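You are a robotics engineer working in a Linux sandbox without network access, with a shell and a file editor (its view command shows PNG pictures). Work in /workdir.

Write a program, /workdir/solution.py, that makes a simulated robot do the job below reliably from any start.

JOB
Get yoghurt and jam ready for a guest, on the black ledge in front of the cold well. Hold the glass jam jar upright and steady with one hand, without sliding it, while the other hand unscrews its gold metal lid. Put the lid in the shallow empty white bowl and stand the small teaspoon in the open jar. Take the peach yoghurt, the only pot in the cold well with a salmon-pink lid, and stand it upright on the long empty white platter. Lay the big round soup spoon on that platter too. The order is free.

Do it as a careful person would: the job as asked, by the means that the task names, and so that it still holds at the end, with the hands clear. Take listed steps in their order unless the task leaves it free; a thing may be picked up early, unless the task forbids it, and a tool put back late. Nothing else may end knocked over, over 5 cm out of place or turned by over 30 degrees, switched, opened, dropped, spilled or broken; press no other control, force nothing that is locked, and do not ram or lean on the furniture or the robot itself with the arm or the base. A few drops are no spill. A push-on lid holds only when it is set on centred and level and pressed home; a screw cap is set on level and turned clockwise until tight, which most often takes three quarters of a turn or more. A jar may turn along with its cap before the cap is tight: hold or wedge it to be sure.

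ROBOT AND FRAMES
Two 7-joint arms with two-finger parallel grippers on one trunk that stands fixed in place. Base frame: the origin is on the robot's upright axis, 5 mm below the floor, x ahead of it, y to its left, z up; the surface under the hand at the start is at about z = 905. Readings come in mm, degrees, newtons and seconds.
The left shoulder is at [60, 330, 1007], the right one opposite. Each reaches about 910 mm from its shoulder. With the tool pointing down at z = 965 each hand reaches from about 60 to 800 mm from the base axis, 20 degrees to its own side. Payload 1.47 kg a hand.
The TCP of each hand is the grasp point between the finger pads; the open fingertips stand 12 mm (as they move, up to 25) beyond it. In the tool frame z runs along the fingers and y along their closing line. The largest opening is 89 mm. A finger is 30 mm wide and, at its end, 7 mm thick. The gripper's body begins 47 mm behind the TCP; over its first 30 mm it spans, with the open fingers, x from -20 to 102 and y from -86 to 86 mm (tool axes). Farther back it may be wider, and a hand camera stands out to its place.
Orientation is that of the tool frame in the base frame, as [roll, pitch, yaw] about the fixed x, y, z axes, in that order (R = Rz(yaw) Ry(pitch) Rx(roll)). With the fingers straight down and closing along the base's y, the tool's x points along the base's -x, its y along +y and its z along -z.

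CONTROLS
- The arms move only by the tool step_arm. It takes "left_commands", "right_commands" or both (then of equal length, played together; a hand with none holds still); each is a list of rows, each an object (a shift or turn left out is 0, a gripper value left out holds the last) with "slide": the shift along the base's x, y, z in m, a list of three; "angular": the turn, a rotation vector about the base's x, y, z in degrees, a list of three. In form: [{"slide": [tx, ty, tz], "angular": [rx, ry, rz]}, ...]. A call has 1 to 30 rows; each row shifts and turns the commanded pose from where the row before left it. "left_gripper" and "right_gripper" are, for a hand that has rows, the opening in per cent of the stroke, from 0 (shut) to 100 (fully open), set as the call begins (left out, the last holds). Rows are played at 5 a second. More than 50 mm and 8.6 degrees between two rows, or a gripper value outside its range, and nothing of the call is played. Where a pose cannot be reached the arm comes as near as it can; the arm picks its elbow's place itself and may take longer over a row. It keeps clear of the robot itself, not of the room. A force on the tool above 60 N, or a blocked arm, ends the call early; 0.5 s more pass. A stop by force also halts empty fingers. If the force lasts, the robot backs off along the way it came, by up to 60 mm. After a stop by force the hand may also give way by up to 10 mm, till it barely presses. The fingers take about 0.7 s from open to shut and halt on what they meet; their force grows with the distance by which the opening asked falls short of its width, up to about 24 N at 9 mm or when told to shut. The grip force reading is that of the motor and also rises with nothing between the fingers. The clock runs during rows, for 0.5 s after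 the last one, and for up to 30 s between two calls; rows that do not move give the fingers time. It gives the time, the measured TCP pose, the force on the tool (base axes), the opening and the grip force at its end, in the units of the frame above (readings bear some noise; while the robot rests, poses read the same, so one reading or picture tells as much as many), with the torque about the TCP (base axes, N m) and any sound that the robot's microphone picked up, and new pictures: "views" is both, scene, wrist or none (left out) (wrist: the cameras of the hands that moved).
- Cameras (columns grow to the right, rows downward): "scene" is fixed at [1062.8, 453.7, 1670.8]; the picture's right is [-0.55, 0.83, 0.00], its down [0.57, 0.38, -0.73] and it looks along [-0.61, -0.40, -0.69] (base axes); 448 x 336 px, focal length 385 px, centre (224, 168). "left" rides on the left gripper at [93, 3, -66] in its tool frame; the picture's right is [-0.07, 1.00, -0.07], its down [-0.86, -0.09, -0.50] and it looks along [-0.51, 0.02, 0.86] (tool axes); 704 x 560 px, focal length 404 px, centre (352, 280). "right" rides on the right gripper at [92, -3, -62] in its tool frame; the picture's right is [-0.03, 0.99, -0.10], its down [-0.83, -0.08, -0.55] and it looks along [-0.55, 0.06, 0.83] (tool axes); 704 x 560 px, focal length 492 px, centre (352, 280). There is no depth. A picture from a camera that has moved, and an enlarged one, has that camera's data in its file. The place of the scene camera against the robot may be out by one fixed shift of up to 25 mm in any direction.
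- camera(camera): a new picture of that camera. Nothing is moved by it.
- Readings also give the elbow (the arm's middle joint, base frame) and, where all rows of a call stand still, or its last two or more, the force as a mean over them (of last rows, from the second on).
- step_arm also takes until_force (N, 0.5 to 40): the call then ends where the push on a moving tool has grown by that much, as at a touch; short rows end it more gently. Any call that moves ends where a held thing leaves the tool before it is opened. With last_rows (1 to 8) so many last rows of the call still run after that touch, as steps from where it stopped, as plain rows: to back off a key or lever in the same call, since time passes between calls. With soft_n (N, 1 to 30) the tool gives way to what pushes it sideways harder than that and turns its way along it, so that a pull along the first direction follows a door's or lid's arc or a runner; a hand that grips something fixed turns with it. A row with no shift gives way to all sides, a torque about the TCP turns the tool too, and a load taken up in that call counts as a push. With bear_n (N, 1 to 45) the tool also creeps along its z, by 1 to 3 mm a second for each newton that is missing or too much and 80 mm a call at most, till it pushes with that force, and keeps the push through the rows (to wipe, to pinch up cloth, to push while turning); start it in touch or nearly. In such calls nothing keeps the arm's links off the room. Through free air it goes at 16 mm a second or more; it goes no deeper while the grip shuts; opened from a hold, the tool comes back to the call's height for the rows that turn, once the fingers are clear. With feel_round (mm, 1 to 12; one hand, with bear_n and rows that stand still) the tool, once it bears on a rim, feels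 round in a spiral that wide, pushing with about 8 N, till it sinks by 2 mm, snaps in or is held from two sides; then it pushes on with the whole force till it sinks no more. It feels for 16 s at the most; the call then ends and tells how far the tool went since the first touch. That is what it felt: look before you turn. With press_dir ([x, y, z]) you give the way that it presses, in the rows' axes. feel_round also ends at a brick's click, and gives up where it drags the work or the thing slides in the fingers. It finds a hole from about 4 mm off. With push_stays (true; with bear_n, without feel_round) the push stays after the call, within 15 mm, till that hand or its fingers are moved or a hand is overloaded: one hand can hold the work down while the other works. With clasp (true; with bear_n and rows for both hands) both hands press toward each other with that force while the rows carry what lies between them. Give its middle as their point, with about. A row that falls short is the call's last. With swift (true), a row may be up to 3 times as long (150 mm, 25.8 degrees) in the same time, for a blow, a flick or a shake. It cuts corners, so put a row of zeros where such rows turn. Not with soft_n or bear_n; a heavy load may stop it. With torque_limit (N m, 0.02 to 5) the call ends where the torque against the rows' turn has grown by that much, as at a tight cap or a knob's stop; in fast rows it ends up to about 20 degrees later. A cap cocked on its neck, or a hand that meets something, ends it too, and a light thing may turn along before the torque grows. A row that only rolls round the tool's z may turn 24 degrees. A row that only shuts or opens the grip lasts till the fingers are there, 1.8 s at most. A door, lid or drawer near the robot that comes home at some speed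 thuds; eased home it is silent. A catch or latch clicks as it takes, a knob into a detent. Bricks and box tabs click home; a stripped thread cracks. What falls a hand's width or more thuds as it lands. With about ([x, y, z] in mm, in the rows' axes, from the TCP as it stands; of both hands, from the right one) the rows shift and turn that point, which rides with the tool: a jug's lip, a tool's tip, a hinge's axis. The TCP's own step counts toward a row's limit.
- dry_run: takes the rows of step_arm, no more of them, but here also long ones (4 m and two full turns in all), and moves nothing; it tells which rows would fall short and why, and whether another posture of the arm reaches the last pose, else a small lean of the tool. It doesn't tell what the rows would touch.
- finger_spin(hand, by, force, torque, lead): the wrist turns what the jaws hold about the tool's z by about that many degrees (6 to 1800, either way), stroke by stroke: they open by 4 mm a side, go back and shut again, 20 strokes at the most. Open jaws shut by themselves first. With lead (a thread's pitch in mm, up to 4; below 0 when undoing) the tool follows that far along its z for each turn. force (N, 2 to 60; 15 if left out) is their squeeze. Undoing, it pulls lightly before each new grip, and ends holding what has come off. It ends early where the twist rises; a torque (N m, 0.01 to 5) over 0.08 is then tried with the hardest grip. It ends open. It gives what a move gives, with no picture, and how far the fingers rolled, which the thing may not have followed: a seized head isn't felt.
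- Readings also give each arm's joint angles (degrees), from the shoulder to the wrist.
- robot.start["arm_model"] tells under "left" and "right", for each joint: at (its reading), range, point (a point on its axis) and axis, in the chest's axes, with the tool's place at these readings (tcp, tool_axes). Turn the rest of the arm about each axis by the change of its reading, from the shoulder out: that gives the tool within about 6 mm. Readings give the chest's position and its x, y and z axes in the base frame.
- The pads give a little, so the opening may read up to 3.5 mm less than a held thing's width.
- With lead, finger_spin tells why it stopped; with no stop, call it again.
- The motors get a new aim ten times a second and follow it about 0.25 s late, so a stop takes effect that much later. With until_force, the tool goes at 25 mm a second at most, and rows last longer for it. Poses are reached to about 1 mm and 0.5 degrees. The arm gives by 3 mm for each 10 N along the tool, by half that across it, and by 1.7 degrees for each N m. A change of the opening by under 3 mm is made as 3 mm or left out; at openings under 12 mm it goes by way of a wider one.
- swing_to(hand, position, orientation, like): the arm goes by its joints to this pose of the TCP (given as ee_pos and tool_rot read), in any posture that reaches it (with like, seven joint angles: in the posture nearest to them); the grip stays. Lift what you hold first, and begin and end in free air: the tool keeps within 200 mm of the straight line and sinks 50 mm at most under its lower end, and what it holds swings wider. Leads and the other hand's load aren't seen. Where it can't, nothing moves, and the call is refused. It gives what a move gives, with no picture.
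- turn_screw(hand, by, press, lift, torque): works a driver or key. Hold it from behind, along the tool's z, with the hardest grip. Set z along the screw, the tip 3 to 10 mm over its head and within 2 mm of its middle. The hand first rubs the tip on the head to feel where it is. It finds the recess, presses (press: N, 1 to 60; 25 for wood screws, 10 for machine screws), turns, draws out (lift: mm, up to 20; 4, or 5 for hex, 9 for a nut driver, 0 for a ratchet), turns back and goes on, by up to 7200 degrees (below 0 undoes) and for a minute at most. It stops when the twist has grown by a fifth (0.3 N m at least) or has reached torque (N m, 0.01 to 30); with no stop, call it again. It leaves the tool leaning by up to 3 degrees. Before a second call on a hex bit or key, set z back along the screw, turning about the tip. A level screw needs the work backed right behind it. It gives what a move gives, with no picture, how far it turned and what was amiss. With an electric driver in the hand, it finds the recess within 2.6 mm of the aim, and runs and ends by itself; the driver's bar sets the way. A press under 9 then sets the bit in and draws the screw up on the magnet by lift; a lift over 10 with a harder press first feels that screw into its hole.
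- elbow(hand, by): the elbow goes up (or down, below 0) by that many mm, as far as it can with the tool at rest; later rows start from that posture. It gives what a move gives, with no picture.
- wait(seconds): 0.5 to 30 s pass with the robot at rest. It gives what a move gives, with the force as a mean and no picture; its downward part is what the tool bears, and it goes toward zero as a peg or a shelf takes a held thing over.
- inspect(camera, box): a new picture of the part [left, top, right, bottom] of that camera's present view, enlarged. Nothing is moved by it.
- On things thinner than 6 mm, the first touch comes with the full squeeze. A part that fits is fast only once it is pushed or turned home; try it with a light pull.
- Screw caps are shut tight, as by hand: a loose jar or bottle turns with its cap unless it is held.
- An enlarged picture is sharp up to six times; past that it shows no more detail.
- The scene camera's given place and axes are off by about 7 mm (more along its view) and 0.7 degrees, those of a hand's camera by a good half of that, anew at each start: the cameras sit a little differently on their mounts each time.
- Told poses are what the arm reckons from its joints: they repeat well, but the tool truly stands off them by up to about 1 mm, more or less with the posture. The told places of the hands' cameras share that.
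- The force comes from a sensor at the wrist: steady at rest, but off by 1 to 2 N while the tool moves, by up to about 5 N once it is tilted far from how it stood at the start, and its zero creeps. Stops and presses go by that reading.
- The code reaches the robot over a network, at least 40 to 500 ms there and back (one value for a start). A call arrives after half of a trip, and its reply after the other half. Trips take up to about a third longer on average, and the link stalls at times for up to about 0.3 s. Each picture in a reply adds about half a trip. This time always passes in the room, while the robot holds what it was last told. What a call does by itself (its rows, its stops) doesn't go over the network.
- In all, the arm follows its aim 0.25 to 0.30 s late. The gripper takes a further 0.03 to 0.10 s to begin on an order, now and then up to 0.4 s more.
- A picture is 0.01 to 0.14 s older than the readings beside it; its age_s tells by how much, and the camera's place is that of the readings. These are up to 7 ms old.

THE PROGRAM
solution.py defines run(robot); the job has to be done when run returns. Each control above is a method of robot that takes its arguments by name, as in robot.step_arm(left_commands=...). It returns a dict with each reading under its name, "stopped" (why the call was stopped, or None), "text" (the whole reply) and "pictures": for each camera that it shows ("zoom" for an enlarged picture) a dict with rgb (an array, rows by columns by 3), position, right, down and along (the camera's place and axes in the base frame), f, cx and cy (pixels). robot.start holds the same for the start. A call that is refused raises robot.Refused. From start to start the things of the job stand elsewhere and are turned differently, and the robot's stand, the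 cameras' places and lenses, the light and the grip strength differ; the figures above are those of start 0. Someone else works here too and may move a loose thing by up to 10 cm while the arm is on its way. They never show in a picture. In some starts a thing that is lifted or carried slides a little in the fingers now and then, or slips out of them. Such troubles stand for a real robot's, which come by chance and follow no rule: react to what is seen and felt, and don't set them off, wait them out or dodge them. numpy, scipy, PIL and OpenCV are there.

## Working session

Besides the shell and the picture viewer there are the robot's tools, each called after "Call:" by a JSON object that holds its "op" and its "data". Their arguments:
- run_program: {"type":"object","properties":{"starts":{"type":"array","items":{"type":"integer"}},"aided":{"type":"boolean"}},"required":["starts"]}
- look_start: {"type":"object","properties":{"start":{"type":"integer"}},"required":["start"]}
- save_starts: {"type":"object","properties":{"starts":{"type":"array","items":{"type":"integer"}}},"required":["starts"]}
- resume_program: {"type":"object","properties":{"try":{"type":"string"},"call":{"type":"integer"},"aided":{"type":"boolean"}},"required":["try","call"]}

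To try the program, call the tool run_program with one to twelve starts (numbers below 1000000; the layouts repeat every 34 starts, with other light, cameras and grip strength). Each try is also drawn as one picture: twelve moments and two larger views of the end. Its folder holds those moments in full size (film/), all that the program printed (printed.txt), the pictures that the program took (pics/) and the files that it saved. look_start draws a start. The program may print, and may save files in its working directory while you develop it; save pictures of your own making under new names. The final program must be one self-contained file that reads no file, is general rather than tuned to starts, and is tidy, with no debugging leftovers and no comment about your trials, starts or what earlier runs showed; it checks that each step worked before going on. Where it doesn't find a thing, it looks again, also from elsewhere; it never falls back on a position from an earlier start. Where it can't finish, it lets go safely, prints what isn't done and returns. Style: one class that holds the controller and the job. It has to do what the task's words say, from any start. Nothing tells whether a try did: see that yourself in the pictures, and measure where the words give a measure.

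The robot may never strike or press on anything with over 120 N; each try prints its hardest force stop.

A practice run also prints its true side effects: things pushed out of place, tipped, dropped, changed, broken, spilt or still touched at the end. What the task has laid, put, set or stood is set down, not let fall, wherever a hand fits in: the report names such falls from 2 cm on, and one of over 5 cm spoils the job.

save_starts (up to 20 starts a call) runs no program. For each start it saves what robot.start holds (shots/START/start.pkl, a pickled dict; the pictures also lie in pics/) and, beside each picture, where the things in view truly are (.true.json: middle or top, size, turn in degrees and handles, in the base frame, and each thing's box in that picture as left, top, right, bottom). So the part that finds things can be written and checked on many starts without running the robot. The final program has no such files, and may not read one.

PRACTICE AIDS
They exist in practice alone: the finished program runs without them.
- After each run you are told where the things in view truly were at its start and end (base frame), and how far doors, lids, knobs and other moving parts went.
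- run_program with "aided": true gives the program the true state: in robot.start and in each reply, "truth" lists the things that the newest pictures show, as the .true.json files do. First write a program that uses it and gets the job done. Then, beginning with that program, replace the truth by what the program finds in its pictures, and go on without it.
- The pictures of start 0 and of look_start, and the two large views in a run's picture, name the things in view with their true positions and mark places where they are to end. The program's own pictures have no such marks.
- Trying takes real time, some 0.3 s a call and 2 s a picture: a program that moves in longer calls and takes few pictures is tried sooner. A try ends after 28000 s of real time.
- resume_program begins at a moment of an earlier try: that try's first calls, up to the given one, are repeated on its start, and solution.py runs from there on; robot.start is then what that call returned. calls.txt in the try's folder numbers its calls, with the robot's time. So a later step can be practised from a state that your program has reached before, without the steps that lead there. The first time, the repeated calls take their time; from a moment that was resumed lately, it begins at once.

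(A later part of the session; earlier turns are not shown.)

```bash
cd /workdir && mkdir -p dev && cat > dev/tab.py <<'E'
import json,pickle,glob,os,sys
import numpy as np
for s in sorted(int(x) for x in os.listdir('shots')):
    T={}
    for c in ('scene','left','right'):
        for t in json.load(open(f'shots/{s}/pics/000_{c}.true.json'))['things']:
            if 'centre' in t: T[t['name']]=t
    st=pickle.load(open(f'shots/{s}/start.pkl','rb'))
    print('==',s, st['left_ee_pos'], st['right_ee_pos'], st['pictures']['scene']['position'], [round(st['pictures'][c]['f']) for c in ('scene','left','right')])
    for n,t in T.items():
        if 'size' in t: print('   ',n,t['centre'],t['size'],t['yaw'],t['tilt'],t['foot_top_z'],t.get('handles',''))
        elif n=='fridge switch': print('   ',n,t['centre'],t['axis'])
E
python3 dev/tab.py; python3 -c "
import pickle
st=pickle.load(open('shots/0/start.pkl','rb'))
for k,v in st.items():
    if k!='pictures': print(k,v)
print(st['pictures']['left'].keys())
"
```

```text
== 0 [338.4, 198.7, 1247.7] [377.0, -106.5, 1156.0] [1062.8  453.7 1670.8] [385, 404, 492]
    apricot jam jar [551.0, 44.0, 956.0] [72.0, 72.0, 103.0] 161.0 0 [905.0, 1008.0] 
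    lid [551.0, 44.0, 1004.0] [61.0, 61.0, 14.0] 161.0 0 [997.0, 1011.0] 
    teaspoon [482.0, -205.0, 912.0] [140.0, 29.0, 14.0] -68.0 0 [905.0, 919.0] [[475.0, -187.0, 912.0]]
    peach yoghurt pot [748.0, -274.0, 808.0] [71.0, 71.0, 66.0] -23.0 0 [775.0, 841.0] 
    spare platter [499.0, 369.0, 915.0] [324.0, 175.0, 21.0] -19.0 0 [905.0, 926.0] 
    soup spoon [417.0, 173.0, 914.0] [177.0, 45.0, 18.0] -179.0 0 [905.0, 923.0] [[442.0, 174.0, 914.0]]
    fridge switch [324.0, -56.0, 798.0] [0.09, 1.0, 0.0]
    spare bowl [476.0, -377.0, 930.0] [147.0, 145.0, 50.0] 2.0 0 [905.0, 955.0] 
== 1 [326.9, 215.7, 1223.3] [385.2, -67.6, 1138.7] [ 993.4 -637.8 1240.4] [341, 406, 415]
    apricot jam jar [368.0, 104.0, 946.0] [72.0, 72.0, 103.0] -22.0 0 [895.0, 998.0] 
    lid [368.0, 104.0, 995.0] [61.0, 61.0, 14.0] 9.0 0 [988.0, 1002.0] 
    teaspoon [389.0, -67.0, 902.0] [140.0, 29.0, 14.0] -146.0 0 [895.0, 909.0] [[406.0, -56.0, 902.0]]
    peach yoghurt pot [734.0, -216.0, 798.0] [71.0, 71.0, 66.0] -14.0 0 [765.0, 831.0] 
    spare platter [420.0, 366.0, 905.0] [324.0, 175.0, 21.0] -86.0 0 [895.0, 916.0] 
    soup spoon [293.0, 319.0, 904.0] [177.0, 45.0, 18.0] -88.0 0 [895.0, 913.0] [[292.0, 344.0, 904.0]]
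    spare bowl [441.0, -251.0, 920.0] [147.0, 145.0, 50.0] -68.0 0 [895.0, 944.0] 
    fridge switch [281.0, -69.0, 787.0] [-0.07, 1.0, 0.0]
    cream cheese portion [625.0, 52.0, 822.0] [47.0, 41.0, 16.0] -39.0 61 [794.0, 850.0] 
== 2 [373.1, 120.5, 1185.6] [346.3, -182.2, 1193.5] [1049.3  139.3 1702.5] [401, 484, 449]
    apricot jam jar [479.0, 2.0, 944.0] [72.0, 72.0, 103.0] 108.0 0 [893.0, 996.0] 
    lid [479.0, 2.0, 992.0] [61.0, 61.0, 14.0] 142.0 0 [985.0, 999.0] 
    teaspoon [325.0, -359.0, 900.0] [140.0, 29.0, 14.0] 88.0 0 [893.0, 907.0] [[324.0, -378.0, 899.0]]
    peach yoghurt pot [717.0, -197.0, 796.0] [71.0, 71.0, 66.0] -16.0 0 [763.0, 829.0] 
    spare platter [415.0, 366.0, 903.0] [324.0, 175.0, 21.0] 105.0 0 [893.0, 914.0] 
    soup spoon [323.0, 31.0, 902.0] [177.0, 45.0, 18.0] -80.0 0 [893.0, 911.0] [[319.0, 55.0, 901.0]]
    spare bowl [461.0, -328.0, 917.0] [147.0, 145.0, 50.0] 14.0 0 [893.0, 942.0] 
    fridge switch [272.0, -29.0, 785.0] [-0.03, 1.0, 0.0]
    cream cheese portion [619.0, 113.0, 810.0] [47.0, 41.0, 16.0] -79.0 25 [793.0, 828.0] 
== 3 [320.7, 224.4, 1147.4] [378.9, -100.3, 1140.4] [ 692.4  697.  1722.8] [359, 446, 443]
    apricot jam jar [535.0, 39.0, 949.0] [72.0, 72.0, 103.0] -165.0 0 [898.0, 1001.0] 
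    lid [535.0, 39.0, 998.0] [61.0, 61.0, 14.0] -77.0 0 [991.0, 1005.0] 
    teaspoon [420.0, 128.0, 905.0] [140.0, 29.0, 14.0] -119.0 0 [898.0, 912.0] [[429.0, 145.0, 905.0]]
    peach yoghurt pot [754.0, -299.0, 801.0] [71.0, 71.0, 66.0] -24.0 0 [768.0, 834.0] 
    spare platter [555.0, 374.0, 908.0] [324.0, 175.0, 21.0] -96.0 0 [898.0, 919.0] 
    soup spoon [408.0, 343.0, 907.0] [177.0, 45.0, 18.0] -95.0 0 [898.0, 916.0] [[410.0, 367.0, 907.0]]
    spare bowl [387.0, -362.0, 923.0] [147.0, 145.0, 50.0] -29.0 0 [898.0, 947.0] 
    fridge switch [335.0, -72.0, 790.0] [0.11, 0.99, 0.0]
== 4 [318.6, 38.6, 1147.7] [319.2, -225.8, 1144.8] [ 834.6  412.8 1649. ] [393, 454, 440]
    apricot jam jar [505.0, -102.0, 948.0] [72.0, 72.0, 103.0] 75.0 0 [896.0, 999.0] 
    lid [505.0, -102.0, 996.0] [61.0, 61.0, 14.0] 75.0 0 [989.0, 1003.0] 
    teaspoon [496.0, -478.0, 903.0] [140.0, 29.0, 14.0] -29.0 0 [896.0, 911.0] [[479.0, -469.0, 903.0]]
    peach yoghurt pot [735.0, -309.0, 799.0] [71.0, 71.0, 66.0] -19.0 0 [766.0, 832.0] 
    spare platter [494.0, 162.0, 907.0] [324.0, 175.0, 21.0] -91.0 0 [896.0, 917.0] 
    soup spoon [344.0, 35.0, 906.0] [177.0, 45.0, 18.0] -97.0 0 [896.0, 915.0] [[347.0, 59.0, 905.0]]
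    spare bowl [513.0, -306.0, 921.0] [147.0, 145.0, 50.0] 112.0 0 [896.0, 946.0] 
    fridge switch [297.0, -121.0, 789.0] [0.02, 1.0, 0.0]
== 5 [391.6, -9.1, 1172.7] [265.2, -379.3, 1221.7] [  538.5 -1088.7  1827.6] [440, 408, 439]
    apricot jam jar [354.0, -208.0, 948.0] [72.0, 72.0, 103.0] 30.0 0 [896.0, 999.0] 
    lid [354.0, -208.0, 997.0] [61.0, 61.0, 14.0] 94.0 0 [990.0, 1004.0] 
    teaspoon [288.0, -386.0, 903.0] [140.0, 29.0, 14.0] -18.0 0 [896.0, 910.0] [[269.0, -380.0, 903.0]]
    peach yoghurt pot [677.0, -382.0, 799.0] [71.0, 71.0, 66.0] -25.0 0 [766.0, 832.0] 
    spare platter [460.0, 61.0, 907.0] [324.0, 175.0, 21.0] -97.0 0 [896.0, 917.0] 
    soup spoon [335.0, 33.0, 906.0] [177.0, 45.0, 18.0] -104.0 0 [896.0, 915.0] [[341.0, 58.0, 905.0]]
    spare bowl [366.0, -578.0, 921.0] [147.0, 145.0, 50.0] -102.0 0 [896.0, 946.0] 
    cream cheese portion [631.0, -136.0, 825.0] [47.0, 41.0, 16.0] 50.0 93 [800.0, 849.0] 
    fridge switch [262.0, -149.0, 789.0] [0.12, 0.99, 0.0]
== 6 [380.2, 94.3, 1217.5] [322.0, -223.1, 1189.8] [1062.1  314.  1625.7] [416, 415, 481]
    apricot jam jar [389.0, -120.0, 951.0] [72.0, 72.0, 103.0] -4.0 0 [899.0, 1002.0] 
    lid [389.0, -120.0, 1000.0] [61.0, 61.0, 14.0] 78.0 0 [993.0, 1007.0] 
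    teaspoon [513.0, -144.0, 907.0] [140.0, 29.0, 14.0] -16.0 0 [899.0, 914.0] [[494.0, -138.0, 906.0]]
    peach yoghurt pot [778.0, -188.0, 802.0] [71.0, 71.0, 66.0] -16.0 0 [769.0, 835.0] 
    spare platter [492.0, 245.0, 910.0] [324.0, 175.0, 21.0] -88.0 0 [899.0, 920.0] 
    soup spoon [355.0, 191.0, 909.0] [177.0, 45.0, 18.0] -84.0 0 [899.0, 918.0] [[352.0, 216.0, 908.0]]
    spare bowl [512.0, -333.0, 924.0] [147.0, 145.0, 50.0] 99.0 0 [899.0, 949.0] 
    fridge switch [331.0, -23.0, 792.0] [-0.04, 1.0, 0.0]
== 7 [452.9, 413.2, 1161.4] [388.9, -44.4, 1188.9] [1119.   612.3 1607.8] [390, 495, 492]
    apricot jam jar [524.0, 191.0, 952.0] [72.0, 72.0, 103.0] 24.0 0 [901.0, 1004.0] 
    lid [524.0, 191.0, 1001.0] [61.0, 61.0, 14.0] 45.0 0 [994.0, 1008.0] 
    teaspoon [360.0, 143.0, 908.0] [140.0, 29.0, 14.0] -70.0 0 [901.0, 915.0] [[354.0, 162.0, 908.0]]
    peach yoghurt pot [772.0, -247.0, 804.0] [71.0, 71.0, 66.0] -19.0 0 [771.0, 837.0] 
    spare platter [512.0, 421.0, 911.0] [324.0, 175.0, 21.0] -91.0 0 [901.0, 922.0] 
    soup spoon [365.0, 399.0, 910.0] [177.0, 45.0, 18.0] -90.0 0 [901.0, 919.0] [[365.0, 424.0, 910.0]]
    spare bowl [536.0, 22.0, 926.0] [147.0, 145.0, 50.0] 0.0 0 [901.0, 950.0] 
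    fridge switch [334.0, -59.0, 793.0] [0.02, 1.0, 0.0]
    serving fork [684.0, 337.0, 784.0] [190.0, 26.0, 15.0] -108.0 174 [769.0, 800.0] 
== 8 [391.4, 11.8, 1137.8] [406.8, -525.2, 1165.9] [ 820.8 -793.8 1472.7] [338, 455, 395]
    apricot jam jar [469.0, -286.0, 951.0] [72.0, 72.0, 103.0] -24.0 0 [900.0, 1003.0] 
    lid [469.0, -286.0, 1000.0] [61.0, 61.0, 14.0] 5.0 0 [993.0, 1007.0] 
    teaspoon [322.0, -290.0, 907.0] [140.0, 29.0, 14.0] 85.0 0 [900.0, 914.0] [[320.0, -309.0, 907.0]]
    peach yoghurt pot [715.0, -349.0, 803.0] [71.0, 71.0, 66.0] -23.0 0 [770.0, 836.0] 
    spare platter [476.0, 14.0, 910.0] [324.0, 175.0, 21.0] -95.0 0 [900.0, 921.0] 
    soup spoon [337.0, -27.0, 909.0] [177.0, 45.0, 18.0] -92.0 0 [900.0, 918.0] [[337.0, -2.0, 909.0]]
    spare bowl [438.0, -513.0, 925.0] [147.0, 145.0, 50.0] 14.0 0 [900.0, 950.0] 
    kitchen scale [648.0, -620.0, 909.0] [170.0, 220.0, 18.0] -111.0 0 [900.0, 918.0] 
    cream cheese portion [650.0, -66.0, 827.0] [47.0, 41.0, 16.0] -48.0 61 [799.0, 855.0] 
== 9 [372.6, 120.0, 1154.8] [315.7, -231.4, 1155.4] [ 947.6  539.5 1556.6] [404, 466, 461]
    apricot jam jar [423.0, -110.0, 942.0] [72.0, 72.0, 103.0] 148.0 0 [891.0, 994.0] 
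    lid [423.0, -110.0, 991.0] [61.0, 61.0, 14.0] -133.0 0 [984.0, 998.0] 
    teaspoon [539.0, -146.0, 898.0] [140.0, 29.0, 14.0] -75.0 0 [891.0, 905.0] [[534.0, -127.0, 898.0]]
    peach yoghurt pot [729.0, -304.0, 794.0] [71.0, 71.0, 66.0] -23.0 0 [761.0, 827.0] 
    spare platter [510.0, 270.0, 901.0] [324.0, 175.0, 21.0] -95.0 0 [891.0, 912.0] 
    soup spoon [358.0, 189.0, 900.0] [177.0, 45.0, 18.0] -94.0 0 [891.0, 909.0] [[359.0, 214.0, 900.0]]
    spare bowl [411.0, -492.0, 916.0] [147.0, 145.0, 50.0] 138.0 0 [891.0, 941.0] 
    fridge switch [306.0, -85.0, 784.0] [0.09, 1.0, 0.0]
== 10 [316.4, -47.7, 1188.6] [341.8, -370.8, 1236.6] [ 674.9  566.4 1517.1] [371, 489, 410]
    apricot jam jar [380.0, -273.0, 955.0] [72.0, 72.0, 103.0] 28.0 0 [904.0, 1007.0] 
    lid [380.0, -273.0, 1003.0] [61.0, 61.0, 14.0] 28.0 0 [996.0, 1010.0] 
    teaspoon [293.0, -376.0, 911.0] [140.0, 29.0, 14.0] -94.0 0 [904.0, 918.0] [[294.0, -357.0, 911.0]]
    peach yoghurt pot [686.0, -334.0, 807.0] [71.0, 71.0, 66.0] -22.0 0 [774.0, 840.0] 
    spare platter [470.0, 104.0, 914.0] [324.0, 175.0, 21.0] 88.0 0 [904.0, 925.0] 
    soup spoon [314.0, -27.0, 913.0] [177.0, 45.0, 18.0] -102.0 0 [904.0, 922.0] [[319.0, -3.0, 913.0]]
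    spare bowl [411.0, -463.0, 929.0] [147.0, 145.0, 50.0] 3.0 0 [904.0, 954.0] 
    fridge switch [259.0, -124.0, 797.0] [0.07, 1.0, 0.0]
== 11 [318.1, 38.9, 1148.8] [298.5, -254.3, 1238.4] [ 838.7  377.4 1721.3] [379, 408, 438]
    apricot jam jar [275.0, -170.0, 953.0] [72.0, 72.0, 103.0] 162.0 0 [901.0, 1004.0] 
    lid [275.0, -170.0, 1001.0] [61.0, 61.0, 14.0] -161.0 0 [994.0, 1008.0] 
    teaspoon [444.0, -269.0, 908.0] [140.0, 29.0, 14.0] 96.0 0 [901.0, 915.0] [[446.0, -288.0, 908.0]]
    peach yoghurt pot [679.0, -316.0, 804.0] [71.0, 71.0, 66.0] -22.0 0 [771.0, 837.0] 
    spare platter [473.0, 266.0, 912.0] [324.0, 175.0, 21.0] 88.0 0 [901.0, 922.0] 
    soup spoon [300.0, 197.0, 910.0] [177.0, 45.0, 18.0] -102.0 0 [901.0, 920.0] [[305.0, 222.0, 910.0]]
    fridge switch [253.0, -103.0, 794.0] [0.08, 1.0, 0.0]
    spare bowl [378.0, -520.0, 926.0] [147.0, 145.0, 50.0] 139.0 0 [901.0, 951.0] 
    cream cheese portion [610.0, -34.0, 829.0] [47.0, 41.0, 16.0] -47.0 61 [801.0, 856.0] 
== 12 [358.4, 158.0, 1188.8] [377.3, -102.5, 1156.9] [ 700.1  769.6 1610.5] [360, 409, 495]
    apricot jam jar [530.0, 96.0, 948.0] [72.0, 72.0, 103.0] 44.0 0 [897.0, 1000.0] 
    lid [530.0, 96.0, 996.0] [61.0, 61.0, 14.0] 44.0 0 [989.0, 1003.0] 
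    teaspoon [555.0, -236.0, 904.0] [140.0, 29.0, 14.0] 52.0 0 [897.0, 911.0] [[543.0, -251.0, 903.0]]
    peach yoghurt pot [807.0, -226.0, 800.0] [71.0, 71.0, 66.0] -13.0 0 [767.0, 833.0] 
    spare platter [503.0, 371.0, 907.0] [324.0, 175.0, 21.0] -82.0 0 [897.0, 918.0] 
    soup spoon [360.0, 249.0, 906.0] [177.0, 45.0, 18.0] -79.0 0 [897.0, 915.0] [[355.0, 273.0, 906.0]]
    fridge switch [352.0, -82.0, 789.0] [-0.08, 1.0, 0.0]
== 13 [385.3, 71.7, 1184.2] [324.1, -219.2, 1217.8] [ 711.7  403.9 1731.4] [359, 455, 424]
    apricot jam jar [344.0, -124.0, 945.0] [72.0, 72.0, 103.0] 144.0 0 [894.0, 997.0] 
    lid [344.0, -124.0, 994.0] [61.0, 61.0, 14.0] 168.0 0 [987.0, 1001.0] 
    teaspoon [289.0, -387.0, 901.0] [140.0, 29.0, 14.0] 83.0 0 [894.0, 908.0] [[287.0, -406.0, 901.0]]
    peach yoghurt pot [715.0, -325.0, 797.0] [71.0, 71.0, 66.0] -24.0 0 [764.0, 830.0] 
    spare platter [513.0, 187.0, 904.0] [324.0, 175.0, 21.0] -104.0 0 [894.0, 915.0] 
    soup spoon [349.0, 110.0, 903.0] [177.0, 45.0, 18.0] -99.0 0 [894.0, 912.0] [[353.0, 135.0, 903.0]]
    spare bowl [434.0, -476.0, 919.0] [147.0, 145.0, 50.0] 101.0 0 [894.0, 944.0] 
    fridge switch [297.0, -97.0, 787.0] [0.11, 0.99, 0.0]
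== 14 [340.2, 194.7, 1200.9] [379.2, -96.7, 1154.0] [1004.7  524.8 1752.5] [389, 458, 486]
    apricot jam jar [426.0, 191.0, 946.0] [72.0, 72.0, 103.0] -175.0 0 [894.0, 997.0] 
    lid [426.0, 191.0, 995.0] [61.0, 61.0, 14.0] -97.0 0 [988.0, 1002.0] 
    teaspoon [320.0, -271.0, 902.0] [140.0, 29.0, 14.0] -120.0 0 [894.0, 909.0] [[329.0, -254.0, 901.0]]
    peach yoghurt pot [702.0, -317.0, 797.0] [71.0, 71.0, 66.0] -23.0 0 [764.0, 830.0] 
    spare platter [525.0, 411.0, 905.0] [324.0, 175.0, 21.0] -99.0 0 [894.0, 915.0] 
    soup spoon [344.0, 256.0, 904.0] [177.0, 45.0, 18.0] -90.0 0 [894.0, 913.0] [[344.0, 281.0, 903.0]]
    spare bowl [468.0, -332.0, 919.0] [147.0, 145.0, 50.0] 62.0 0 [894.0, 944.0] 
    cream cheese portion [647.0, -74.0, 823.0] [47.0, 41.0, 16.0] 53.0 93 [798.0, 847.0] 
== 15 [320.2, 1.2, 1209.3] [315.4, -338.7, 1171.7] [ 723.9  322.8 1702.5] [376, 467, 469]
    apricot jam jar [438.0, -217.0, 951.0] [72.0, 72.0, 103.0] 49.0 0 [900.0, 1003.0] 
    lid [438.0, -217.0, 999.0] [61.0, 61.0, 14.0] 73.0 0 [992.0, 1006.0] 
    teaspoon [577.0, -369.0, 907.0] [140.0, 29.0, 14.0] -110.0 0 [900.0, 914.0] [[584.0, -350.0, 906.0]]
    peach yoghurt pot [782.0, -270.0, 803.0] [71.0, 71.0, 66.0] -16.0 0 [770.0, 836.0] 
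    spare platter [533.0, 92.0, 910.0] [324.0, 175.0, 21.0] 93.0 0 [900.0, 921.0] 
    soup spoon [378.0, -2.0, 909.0] [177.0, 45.0, 18.0] -90.0 0 [900.0, 918.0] [[378.0, 22.0, 908.0]]
    spare bowl [430.0, -467.0, 924.0] [147.0, 145.0, 50.0] 88.0 0 [900.0, 949.0] 
    fridge switch [335.0, -105.0, 792.0] [-0.03, 1.0, 0.0]
== 16 [319.3, -23.5, 1196.9] [316.6, -455.4, 1167.3] [ 513.7  490.1 1467.3] [369, 444, 429]
    apricot jam jar [388.0, -251.0, 958.0] [72.0, 72.0, 103.0] 62.0 0 [907.0, 1010.0] 
    lid [388.0, -251.0, 1007.0] [61.0, 61.0, 14.0] 127.0 0 [1000.0, 1014.0] 
    teaspoon [375.0, -385.0, 914.0] [140.0, 29.0, 14.0] -5.0 0 [907.0, 921.0] [[356.0, -384.0, 914.0]]
    peach yoghurt pot [724.0, -346.0, 810.0] [71.0, 71.0, 66.0] -23.0 0 [777.0, 843.0] 
    spare platter [481.0, -15.0, 917.0] [324.0, 175.0, 21.0] -95.0 0 [907.0, 928.0] 
    soup spoon [336.0, -83.0, 916.0] [177.0, 45.0, 18.0] 94.0 0 [907.0, 925.0] [[338.0, -108.0, 916.0]]
    spare bowl [451.0, -515.0, 932.0] [147.0, 145.0, 50.0] -83.0 0 [907.0, 957.0] 
    fridge switch [300.0, -129.0, 800.0] [0.08, 1.0, 0.0]
== 17 [314.4, 61.2, 1247.1] [308.1, -241.9, 1187.5] [ -321.9 -1015.   2150. ] [462, 460, 430]
    apricot jam jar [520.0, -142.0, 958.0] [72.0, 72.0, 103.0] -78.0 0 [906.0, 1009.0] 
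    lid [520.0, -142.0, 1006.0] [61.0, 61.0, 14.0] -13.0 0 [999.0, 1013.0] 
    teaspoon [366.0, -324.0, 913.0] [140.0, 29.0, 14.0] 85.0 0 [906.0, 920.0] [[365.0, -343.0, 913.0]]
    peach yoghurt pot [703.0, -277.0, 809.0] [71.0, 71.0, 66.0] -19.0 0 [776.0, 842.0] 
    spare platter [454.0, 174.0, 917.0] [324.0, 175.0, 21.0] 96.0 0 [906.0, 927.0] 
    soup spoon [317.0, 49.0, 915.0] [177.0, 45.0, 18.0] -101.0 0 [906.0, 925.0] [[321.0, 74.0, 915.0]]
    spare bowl [352.0, -502.0, 931.0] [147.0, 145.0, 50.0] -113.0 0 [906.0, 956.0] 
    fridge switch [264.0, -91.0, 799.0] [0.01, 1.0, 0.0]
== 18 [319.2, -28.8, 1216.2] [403.0, -502.8, 1160.1] [ 944.3  343.6 1743.2] [376, 444, 420]
    apricot jam jar [359.0, -219.0, 948.0] [72.0, 72.0, 103.0] 105.0 0 [897.0, 1000.0] 
    lid [359.0, -219.0, 996.0] [61.0, 61.0, 14.0] 107.0 0 [989.0, 1003.0] 
    teaspoon [447.0, -341.0, 904.0] [140.0, 29.0, 14.0] 73.0 0 [897.0, 911.0] [[441.0, -359.0, 904.0]]
    peach yoghurt pot [683.0, -337.0, 800.0] [71.0, 71.0, 66.0] -22.0 0 [767.0, 833.0] 
    spare platter [420.0, 267.0, 907.0] [324.0, 175.0, 21.0] -75.0 0 [897.0, 918.0] 
    soup spoon [343.0, -61.0, 906.0] [177.0, 45.0, 18.0] -89.0 0 [897.0, 915.0] [[342.0, -36.0, 906.0]]
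< truncated lines 176-180 >
....9, 21.8, 1172.4] [358.8, -292.6, 1129.8] [ 632.6 -817.9 1461.9] [372, 416, 468]
    apricot jam jar [387.0, -129.0, 942.0] [72.0, 72.0, 103.0] 165.0 0 [891.0, 994.0] 
    lid [387.0, -129.0, 991.0] [61.0, 61.0, 14.0] -117.0 0 [984.0, 998.0] 
    teaspoon [429.0, -235.0, 898.0] [140.0, 29.0, 14.0] 175.0 0 [891.0, 905.0] [[448.0, -237.0, 898.0]]
    peach yoghurt pot [689.0, -301.0, 794.0] [71.0, 71.0, 66.0] -22.0 0 [761.0, 827.0] 
    spare platter [445.0, 114.0, 901.0] [324.0, 175.0, 21.0] -94.0 0 [891.0, 912.0] 
    soup spoon [293.0, 73.0, 900.0] [177.0, 45.0, 18.0] 93.0 0 [891.0, 909.0] [[295.0, 48.0, 900.0]]
    spare bowl [381.0, -488.0, 916.0] [147.0, 145.0, 50.0] 5.0 0 [891.0, 941.0] 
    fridge switch [261.0, -92.0, 784.0] [0.06, 1.0, 0.0]
    kitchen scale [639.0, -531.0, 900.0] [170.0, 220.0, 18.0] -91.0 0 [891.0, 909.0] 
== 20 [365.5, 141.0, 1200.7] [373.9, -116.5, 1206.6] [ 593.   900.7 1474.3] [402, 419, 495]
    apricot jam jar [544.0, -41.0, 942.0] [72.0, 72.0, 103.0] 82.0 0 [891.0, 994.0] 
    lid [544.0, -41.0, 990.0] [61.0, 61.0, 14.0] 82.0 0 [983.0, 997.0] 
    teaspoon [460.0, 65.0, 898.0] [140.0, 29.0, 14.0] -89.0 0 [891.0, 905.0] [[460.0, 84.0, 897.0]]
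    peach yoghurt pot [711.0, -346.0, 794.0] [71.0, 71.0, 66.0] -25.0 0 [761.0, 827.0] 
    spare platter [516.0, 314.0, 901.0] [324.0, 175.0, 21.0] -97.0 0 [891.0, 912.0] 
    soup spoon [384.0, 291.0, 900.0] [177.0, 45.0, 18.0] -106.0 0 [891.0, 909.0] [[391.0, 314.0, 900.0]]
    spare bowl [445.0, -177.0, 916.0] [147.0, 145.0, 50.0] 89.0 0 [891.0, 940.0] 
    fridge switch [294.0, -115.0, 783.0] [0.12, 0.99, 0.0]
== 21 [369.6, 130.0, 1229.0] [319.1, -226.5, 1208.0] [ 895.6  509.3 1666.6] [387, 413, 471]
    apricot jam jar [589.0, -171.0, 961.0] [72.0, 72.0, 103.0] 170.0 0 [909.0, 1012.0] 
    lid [589.0, -171.0, 1010.0] [61.0, 61.0, 14.0] -124.0 0 [1003.0, 1017.0] 
    teaspoon [457.0, -212.0, 916.0] [140.0, 29.0, 14.0] 161.0 0 [909.0, 923.0] [[476.0, -218.0, 916.0]]
    peach yoghurt pot [794.0, -171.0, 812.0] [71.0, 71.0, 66.0] -13.0 0 [779.0, 845.0] 
    spare platter [518.0, 314.0, 920.0] [324.0, 175.0, 21.0] -83.0 0 [909.0, 930.0] 
    soup spoon [417.0, -60.0, 919.0] [177.0, 45.0, 18.0] 174.0 0 [909.0, 928.0] [[442.0, -63.0, 918.0]]
    spare bowl [536.0, -412.0, 934.0] [147.0, 145.0, 50.0] -81.0 0 [909.0, 959.0] 
== 22 [373.4, 116.9, 1156.7] [320.3, -225.9, 1140.8] [ 938.7  492.2 1704.2] [403, 418, 473]
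    apricot jam jar [465.0, -173.0, 942.0] [72.0, 72.0, 103.0] -179.0 0 [891.0, 994.0] 
    lid [465.0, -173.0, 990.0] [61.0, 61.0, 14.0] -179.0 0 [983.0, 997.0] 
    teaspoon [473.0, -54.0, 898.0] [140.0, 29.0, 14.0] -180.0 0 [891.0, 905.0] [[492.0, -54.0, 897.0]]
    peach yoghurt pot [717.0, -307.0, 794.0] [71.0, 71.0, 66.0] -17.0 0 [761.0, 827.0] 
    spare platter [440.0, 304.0, 901.0] [324.0, 175.0, 21.0] -89.0 0 [891.0, 912.0] 
    soup spoon [306.0, 252.0, 900.0] [177.0, 45.0, 18.0] -95.0 0 [891.0, 909.0] [[308.0, 276.0, 900.0]]
    spare bowl [411.0, -343.0, 916.0] [147.0, 145.0, 50.0] 156.0 0 [891.0, 940.0] 
    fridge switch [274.0, -132.0, 783.0] [-0.01, 1.0, 0.0]
    butter portion [621.0, 97.0, 792.0] [38.0, 29.0, 10.0] 111.0 143 [776.0, 808.0] 
== 23 [413.0, 444.5, 1138.2] [389.1, -43.6, 1198.3] [  65.6  737.8 1683.8] [378, 437, 434]
    apricot jam jar [371.0, 214.0, 951.0] [72.0, 72.0, 103.0] -120.0 0 [900.0, 1003.0] 
    lid [371.0, 214.0, 1000.0] [61.0, 61.0, 14.0] -87.0 0 [993.0, 1007.0] 
    teaspoon [423.0, 43.0, 907.0] [140.0, 29.0, 14.0] 118.0 0 [900.0, 914.0] [[432.0, 26.0, 907.0]]
    peach yoghurt pot [789.0, -175.0, 803.0] [71.0, 71.0, 66.0] -15.0 0 [770.0, 836.0] 
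    spare platter [486.0, 446.0, 910.0] [324.0, 175.0, 21.0] -87.0 0 [900.0, 921.0] 
    soup spoon [356.0, 386.0, 909.0] [177.0, 45.0, 18.0] -99.0 0 [900.0, 918.0] [[360.0, 410.0, 909.0]]
    spare bowl [546.0, -266.0, 925.0] [147.0, 145.0, 50.0] -4.0 0 [900.0, 949.0] 
    fridge switch [339.0, -18.0, 792.0] [-0.05, 1.0, 0.0]
    serving fork [662.0, 401.0, 783.0] [190.0, 26.0, 15.0] -104.0 174 [768.0, 799.0] 
== 24 [381.9, 86.5, 1202.9] [352.8, -169.9, 1171.5] [1021.3 -516.  1489.6] [318, 415, 433]
    apricot jam jar [419.0, -118.0, 952.0] [72.0, 72.0, 103.0] 0.0 0 [901.0, 1004.0] 
    lid [419.0, -118.0, 1000.0] [61.0, 61.0, 14.0] 0.0 0 [993.0, 1007.0] 
    teaspoon [322.0, -133.0, 908.0] [140.0, 29.0, 14.0] -97.0 0 [901.0, 915.0] [[324.0, -114.0, 908.0]]
    peach yoghurt pot [728.0, -250.0, 804.0] [71.0, 71.0, 66.0] -20.0 0 [771.0, 837.0] 
    spare platter [506.0, 333.0, 911.0] [324.0, 175.0, 21.0] 82.0 0 [901.0, 922.0] 
    soup spoon [389.0, 61.0, 910.0] [177.0, 45.0, 18.0] 47.0 0 [901.0, 919.0] [[372.0, 43.0, 910.0]]
    spare bowl [390.0, -427.0, 926.0] [147.0, 145.0, 50.0] 120.0 0 [901.0, 951.0] 
    fridge switch [294.0, -55.0, 793.0] [0.03, 1.0, 0.0]
== 25 [391.6, -3.1, 1160.6] [343.0, -310.9, 1152.4] [ 592.1  540.2 1585.1] [356, 403, 427]
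    apricot jam jar [488.0, -280.0, 952.0] [72.0, 72.0, 103.0] -133.0 0 [900.0, 1003.0] 
    lid [488.0, -280.0, 1000.0] [61.0, 61.0, 14.0] -133.0 0 [993.0, 1007.0] 
    teaspoon [371.0, -235.0, 907.0] [140.0, 29.0, 14.0] 94.0 0 [900.0, 914.0] [[373.0, -254.0, 907.0]]
    peach yoghurt pot [786.0, -271.0, 803.0] [71.0, 71.0, 66.0] -19.0 0 [770.0, 836.0] 
    spare platter [536.0, 27.0, 911.0] [324.0, 175.0, 21.0] -92.0 0 [900.0, 921.0] 
    soup spoon [380.0, 179.0, 909.0] [177.0, 45.0, 18.0] -90.0 0 [900.0, 919.0] [[380.0, 204.0, 909.0]]
    spare bowl [517.0, -450.0, 925.0] [147.0, 145.0, 50.0] -157.0 0 [900.0, 950.0] 
    fridge switch [347.0, -87.0, 793.0] [0.01, 1.0, 0.0]
== 26 [375.8, 109.8, 1147.4] [340.3, -193.9, 1172.8] [ 374.2 1443.  1851.2] [462, 416, 443]
    apricot jam jar [355.0, -72.0, 959.0] [72.0, 72.0, 103.0] -128.0 0 [907.0, 1010.0] 
    lid [355.0, -72.0, 1007.0] [61.0, 61.0, 14.0] -128.0 0 [1000.0, 1014.0] 
    teaspoon [501.0, -21.0, 914.0] [140.0, 29.0, 14.0] -78.0 0 [907.0, 921.0] [[497.0, -2.0, 914.0]]
    peach yoghurt pot [725.0, -264.0, 810.0] [71.0, 71.0, 66.0] -20.0 0 [777.0, 843.0] 
    spare platter [500.0, 301.0, 918.0] [324.0, 175.0, 21.0] -94.0 0 [907.0, 928.0] 
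    soup spoon [324.0, 289.0, 916.0] [177.0, 45.0, 18.0] 97.0 0 [907.0, 926.0] [[327.0, 265.0, 916.0]]
    spare bowl [370.0, -421.0, 932.0] [147.0, 145.0, 50.0] -39.0 0 [907.0, 957.0] 
    fridge switch [289.0, -71.0, 800.0] [0.03, 1.0, 0.0]
    cream cheese portion [643.0, 15.0, 834.0] [47.0, 41.0, 16.0] -44.0 61 [807.0, 862.0] 
    butter portion [654.0, 170.0, 827.0] [38.0, 29.0, 10.0] -48.0 34 [811.0, 844.0] 
== 27 [433.6, 451.0, 1158.8] [317.8, -40.4, 1143.7] [ 778.4 -702.  1950.1] [411, 476, 422]
    apricot jam jar [513.0, 158.0, 950.0] [72.0, 72.0, 103.0] 99.0 0 [899.0, 1002.0] 
    lid [513.0, 158.0, 998.0] [61.0, 61.0, 14.0] 99.0 0 [991.0, 1005.0] 
    teaspoon [358.0, -12.0, 906.0] [140.0, 29.0, 14.0] -44.0 0 [899.0, 913.0] [[344.0, 1.0, 905.0]]
    peach yoghurt pot [714.0, -180.0, 802.0] [71.0, 71.0, 66.0] -16.0 0 [769.0, 835.0] 
    spare platter [455.0, 485.0, 909.0] [324.0, 175.0, 21.0] 85.0 0 [899.0, 920.0] 
    soup spoon [299.0, 371.0, 908.0] [177.0, 45.0, 18.0] -95.0 0 [899.0, 917.0] [[301.0, 396.0, 908.0]]
    spare bowl [410.0, -221.0, 924.0] [147.0, 145.0, 50.0] 91.0 0 [899.0, 948.0] 
    fridge switch [268.0, -14.0, 791.0] [-0.03, 1.0, 0.0]
    serving fork [598.0, 398.0, 782.0] [190.0, 26.0, 15.0] -105.0 174 [767.0, 798.0] 
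    butter portion [598.0, 264.0, 799.0] [38.0, 29.0, 10.0] 87.0 125 [779.0, 818.0] 
== 28 [374.3, 114.6, 1204.5] [321.2, -223.4, 1227.8] [ 500.9  449.1 1701.5] [353, 482, 416]
    apricot jam jar [559.0, -69.0, 959.0] [72.0, 72.0, 103.0] -163.0 0 [908.0, 1011.0] 
    lid [559.0, -69.0, 1008.0] [61.0, 61.0, 14.0] -88.0 0 [1001.0, 1015.0] 
    teaspoon [567.0, -232.0, 915.0] [140.0, 29.0, 14.0] -42.0 0 [908.0, 922.0] [[553.0, -219.0, 914.0]]
    peach yoghurt pot [785.0, -170.0, 811.0] [71.0, 71.0, 66.0] -12.0 0 [778.0, 844.0] 
    spare platter [477.0, 153.0, 918.0] [324.0, 175.0, 21.0] -84.0 0 [908.0, 929.0] 
    soup spoon [332.0, 111.0, 917.0] [177.0, 45.0, 18.0] 98.0 0 [908.0, 926.0] [[335.0, 87.0, 917.0]]
    spare bowl [547.0, -434.0, 933.0] [147.0, 145.0, 50.0] 167.0 0 [908.0, 957.0] 
    fridge switch [326.0, -40.0, 800.0] [-0.11, 0.99, 0.0]
== 29 [334.4, 204.3, 1245.3] [376.8, -106.7, 1238.1] [ 415.2 -802.2 1543.4] [296, 420, 396]
    apricot jam jar [345.0, 96.0, 960.0] [72.0, 72.0, 103.0] 155.0 0 [908.0, 1011.0] 
    lid [345.0, 96.0, 1008.0] [61.0, 61.0, 14.0] 155.0 0 [1001.0, 1015.0] 
    teaspoon [490.0, -134.0, 915.0] [140.0, 29.0, 14.0] 164.0 0 [908.0, 922.0] [[508.0, -139.0, 915.0]]
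    peach yoghurt pot [739.0, -294.0, 811.0] [71.0, 71.0, 66.0] -21.0 0 [778.0, 844.0] 
    spare platter [537.0, 383.0, 919.0] [324.0, 175.0, 21.0] 81.0 0 [908.0, 929.0] 
    soup spoon [392.0, 459.0, 918.0] [177.0, 45.0, 18.0] -93.0 0 [908.0, 927.0] [[393.0, 483.0, 917.0]]
    fridge switch [308.0, -93.0, 801.0] [0.05, 1.0, 0.0]
== 30 [370.7, 126.6, 1177.4] [351.2, -172.7, 1219.3] [ 631.1  666.9 1631.1] [333, 473, 395]
    apricot jam jar [539.0, 63.0, 946.0] [72.0, 72.0, 103.0] 41.0 0 [894.0, 997.0] 
    lid [539.0, 63.0, 994.0] [61.0, 61.0, 14.0] 103.0 0 [987.0, 1001.0] 
    teaspoon [380.0, -204.0, 901.0] [140.0, 29.0, 14.0] 157.0 0 [894.0, 908.0] [[398.0, -212.0, 901.0]]
    peach yoghurt pot [692.0, -369.0, 797.0] [71.0, 71.0, 66.0] -25.0 0 [764.0, 830.0] 
    spare platter [504.0, 296.0, 905.0] [324.0, 175.0, 21.0] 83.0 0 [894.0, 915.0] 
    soup spoon [418.0, -15.0, 904.0] [177.0, 45.0, 18.0] 78.0 0 [894.0, 913.0] [[412.0, -39.0, 903.0]]
    spare bowl [320.0, -458.0, 919.0] [147.0, 145.0, 50.0] 145.0 0 [894.0, 944.0] 
    fridge switch [276.0, -138.0, 787.0] [0.12, 0.99, 0.0]
== 31 [308.0, 241.4, 1149.1] [314.2, -61.5, 1233.7] [ 238.7  848.4 1682.2] [383, 500, 481]
    apricot jam jar [327.0, 89.0, 955.0] [72.0, 72.0, 103.0] -127.0 0 [903.0, 1006.0] 
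    lid [327.0, 89.0, 1004.0] [61.0, 61.0, 14.0] -58.0 0 [997.0, 1011.0] 
    teaspoon [382.0, -35.0, 910.0] [140.0, 29.0, 14.0] 153.0 0 [903.0, 918.0] [[399.0, -44.0, 910.0]]
    peach yoghurt pot [717.0, -287.0, 806.0] [71.0, 71.0, 66.0] -21.0 0 [773.0, 839.0] 
    spare platter [480.0, 382.0, 914.0] [324.0, 175.0, 21.0] -93.0 0 [903.0, 924.0] 
    soup spoon [330.0, 254.0, 913.0] [177.0, 45.0, 18.0] 78.0 0 [903.0, 922.0] [[325.0, 229.0, 912.0]]
    spare bowl [449.0, -240.0, 928.0] [147.0, 145.0, 50.0] 106.0 0 [903.0, 953.0] 
    fridge switch [286.0, -84.0, 796.0] [0.05, 1.0, 0.0]
== 32 [359.4, 154.5, 1219.5] [344.8, -185.1, 1138.4] [ 663.7  614.8 1687.7] [370, 477, 470]
    apricot jam jar [333.0, -48.0, 950.0] [72.0, 72.0, 103.0] 81.0 0 [898.0, 1001.0] 
    lid [333.0, -48.0, 998.0] [61.0, 61.0, 14.0] 81.0 0 [991.0, 1005.0] 
    teaspoon [502.0, -75.0, 906.0] [140.0, 29.0, 14.0] -67.0 0 [898.0, 913.0] [[494.0, -57.0, 905.0]]
    peach yoghurt pot [735.0, -235.0, 801.0] [71.0, 71.0, 66.0] -13.0 0 [768.0, 834.0] 
    spare platter [418.0, 336.0, 909.0] [324.0, 175.0, 21.0] -85.0 0 [898.0, 919.0] 
    soup spoon [292.0, 176.0, 908.0] [177.0, 45.0, 18.0] 95.0 0 [898.0, 917.0] [[294.0, 151.0, 907.0]]
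    spare bowl [456.0, -418.0, 923.0] [147.0, 145.0, 50.0] 50.0 0 [898.0, 948.0] 
    fridge switch [281.0, -91.0, 791.0] [-0.08, 1.0, 0.0]
== 33 [304.2, 247.3, 1226.4] [388.8, -46.5, 1184.0] [  24.8 -644.6 1338.1] [462, 492, 443]
    apricot jam jar [370.0, 109.0, 949.0] [72.0, 72.0, 103.0] -79.0 0 [897.0, 1000.0] 
    lid [370.0, 109.0, 997.0] [61.0, 61.0, 14.0] -79.0 0 [990.0, 1004.0] 
    teaspoon [496.0, 73.0, 905.0] [140.0, 29.0, 14.0] 41.0 0 [897.0, 912.0] [[482.0, 60.0, 904.0]]
    peach yoghurt pot [793.0, -169.0, 800.0] [71.0, 71.0, 66.0] -15.0 0 [767.0, 833.0] 
    spare platter [505.0, 466.0, 908.0] [324.0, 175.0, 21.0] -81.0 0 [897.0, 918.0] 
    soup spoon [347.0, 412.0, 907.0] [177.0, 45.0, 18.0] 104.0 0 [897.0, 916.0] [[353.0, 388.0, 906.0]]
    spare bowl [507.0, -100.0, 922.0] [147.0, 145.0, 50.0] -51.0 0 [897.0, 947.0] 
    fridge switch [343.0, -14.0, 790.0] [-0.06, 1.0, 0.0]
stopped None
text time_s: 0.0
left_ee_pos: [338.4, 198.7, 1247.7]
left_tool_rot: [-179.9, 0.0, -179.9]
left_force: [0.0, 0.0, 0.0]
left_torque: [0.0, 0.0, 0.0]
left_width: 88.8
left_grasp_force: 0.0
left_joint angles: [83.7, -29.9, -33.3, 89.6, -17.5, 114.9, -133.4]
left_elbow: [77.0, 439.8, 1283.0]
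right_ee_pos: [377.0, -106.5, 1156.0]
right_tool_rot: [-180.0, 0.0, 179.9]
right_force: [0.0, 0.0, 0.0]
right_torque: [0.0, 0.0, 0.0]
right_width: 88.8
right_grasp_force: 0.0
right_joint angles: [52.1, -15.4, -13.7, 101.2, -3.6, 93.8, -141.3]
right_elbow: [51.8, -359.9, 1303.0]
chest position: [0.0, -0.0, 1007.1]
chest axes: [[1.0, -0.0002, 0.0], [0.0002, 1.0, 0.0], [0.0, 0.0, 1.0]]
time_s 0.0
left_ee_pos [338.4, 198.7, 1247.7]
left_tool_rot [-179.9, 0.0, -179.9]
left_force [0.0, 0.0, 0.0]
left_torque [0.0, 0.0, 0.0]
left_width 88.8
left_grasp_force 0.0
left_joint angles [83.7, -29.9, -33.3, 89.6, -17.5, 114.9, -133.4]
left_elbow [77.0, 439.8, 1283.0]
right_ee_pos [377.0, -106.5, 1156.0]
right_tool_rot [-180.0, 0.0, 179.9]
right_force [0.0, 0.0, 0.0]
right_torque [0.0, 0.0, 0.0]
right_width 88.8
right_grasp_force 0.0
right_joint angles [52.1, -15.4, -13.7, 101.2, -3.6, 93.8, -141.3]
right_elbow [51.8, -359.9, 1303.0]
chest position [0.0, -0.0, 1007.1]
chest axes [[1.0, -0.0002, 0.0], [0.0002, 1.0, 0.0], [0.0, 0.0, 1.0]]
arm_model {'left': {'at': [83.68, -29.86, -33.28, 89.6, -17.47, 114.95, -133.43], 'range': [[-175.0, 175.0], [-116.0, 118.0], [-175.0, 175.0], [-3.0, 181.0], [-175.0, 175.0], [-95.0, 178.0], [-175.0, 175.0]], 'point': [[60.0, 330.0, 0.0], [60.0, 330.0, 0.0], [43.9, 475.0, 254.1], [76.8, 440.3, 276.0], [286.2, 254.1, 487.6], [286.2, 254.1, 487.6], [338.5, 198.9, 390.6]], 'axis': [[0.0, 0.0, -1.0], [0.9939, 0.1101, 0.0], [0.0548, -0.4948, -0.8673], [0.7785, 0.5651, -0.2732], [-0.6249, 0.6567, -0.4223], [0.7248, 0.6889, -0.0012], [0.0005, 0.0012, 1.0]], 'slides': [False, False, False, False, False, False, False], 'tcp': [338.4, 198.7, 240.8], 'tool_axes': [[-1.0, -0.002, 0.0005], [-0.002, 1.0, -0.0012], [-0.0005, -0.0012, -1.0]]}, 'right': {'at': [52.09, -15.44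, -13.65, 101.19, -3.64, 93.81, -141.25], 'range': [[-175.0, 175.0], [-116.0, 118.0], [-175.0, 175.0], [-3.0, 181.0], [-175.0, 175.0], [-95.0, 178.0], [-175.0, 175.0]], 'point': [[60.0, -330.0, 0.0], [60.0, -330.0, 0.0], [12.1, -391.5, 282.4], [52.1, -360.4, 296.0], [317.9, -153.9, 396.0], [317.9, -153.9, 396.0], [377.3, -106.4, 299.0]], 'axis': [[0.0, 0.0, 1.0], [-0.7889, 0.6145, 0.0], [-0.1636, -0.21, 0.9639], [-0.6269, 0.7766, 0.0628], [0.779, 0.6234, 0.0667], [-0.6248, 0.7808, -0.0006], [0.0005, -0.0003, -1.0]], 'slides': [False, False, False, False, False, False, False], 'tcp': [377.4, -106.5, 149.2], 'tool_axes': [[-1.0, 0.0014, -0.0005], [0.0014, 1.0, -0.0003], [0.0005, -0.0003, -1.0]]}}
dict_keys(['position', 'right', 'down', 'along', 'f', 'cx', 'cy', 'age_s', 'rgb'])
```

```bash
cd /workdir && cat > dev/mont.py <<'E'
import sys,cv2,numpy as np
def mont(files,out,cols,scale=1.0):
    ims=[cv2.imread(f) if isinstance(f,str) else f for f in files]
    h=max(i.shape[0] for i in ims);w=max(i.shape[1] for i in ims)
    rows=(len(ims)+cols-1)//cols
    M=np.zeros((rows*h,cols*w,3),np.uint8)
    for k,i in enumerate(ims):
        i=i.copy()
        if isinstance(files[k],str): cv2.putText(i,files[k][-32:],(3,14),0,0.5,(0,255,0),1)
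        M[k//cols*h:k//cols*h+i.shape[0],k%cols*w:k%cols*w+i.shape[1]]=i
    if scale!=1: M=cv2.resize(M,None,fx=scale,fy=scale,interpolation=cv2.INTER_AREA if scale<1 else cv2.INTER_CUBIC)
    cv2.imwrite(out,M)
if __name__=='__main__':
    mont(sys.argv[4:],sys.argv[1],int(sys.argv[2]),float(sys.argv[3]))
E
python3 dev/mont.py /tmp/m1.png 4 1 $(for i in 1 2 3 4 5 8 10 17 23 26 31 33; do echo shots/$i/pics/000_scene.png; done)
python3 dev/mont.py /tmp/m2.png 3 0.9 $(for i in 1 2 5 8 17 28; do echo shots/$i/pics/000_right.png; done)
```

```text
(no output)
```

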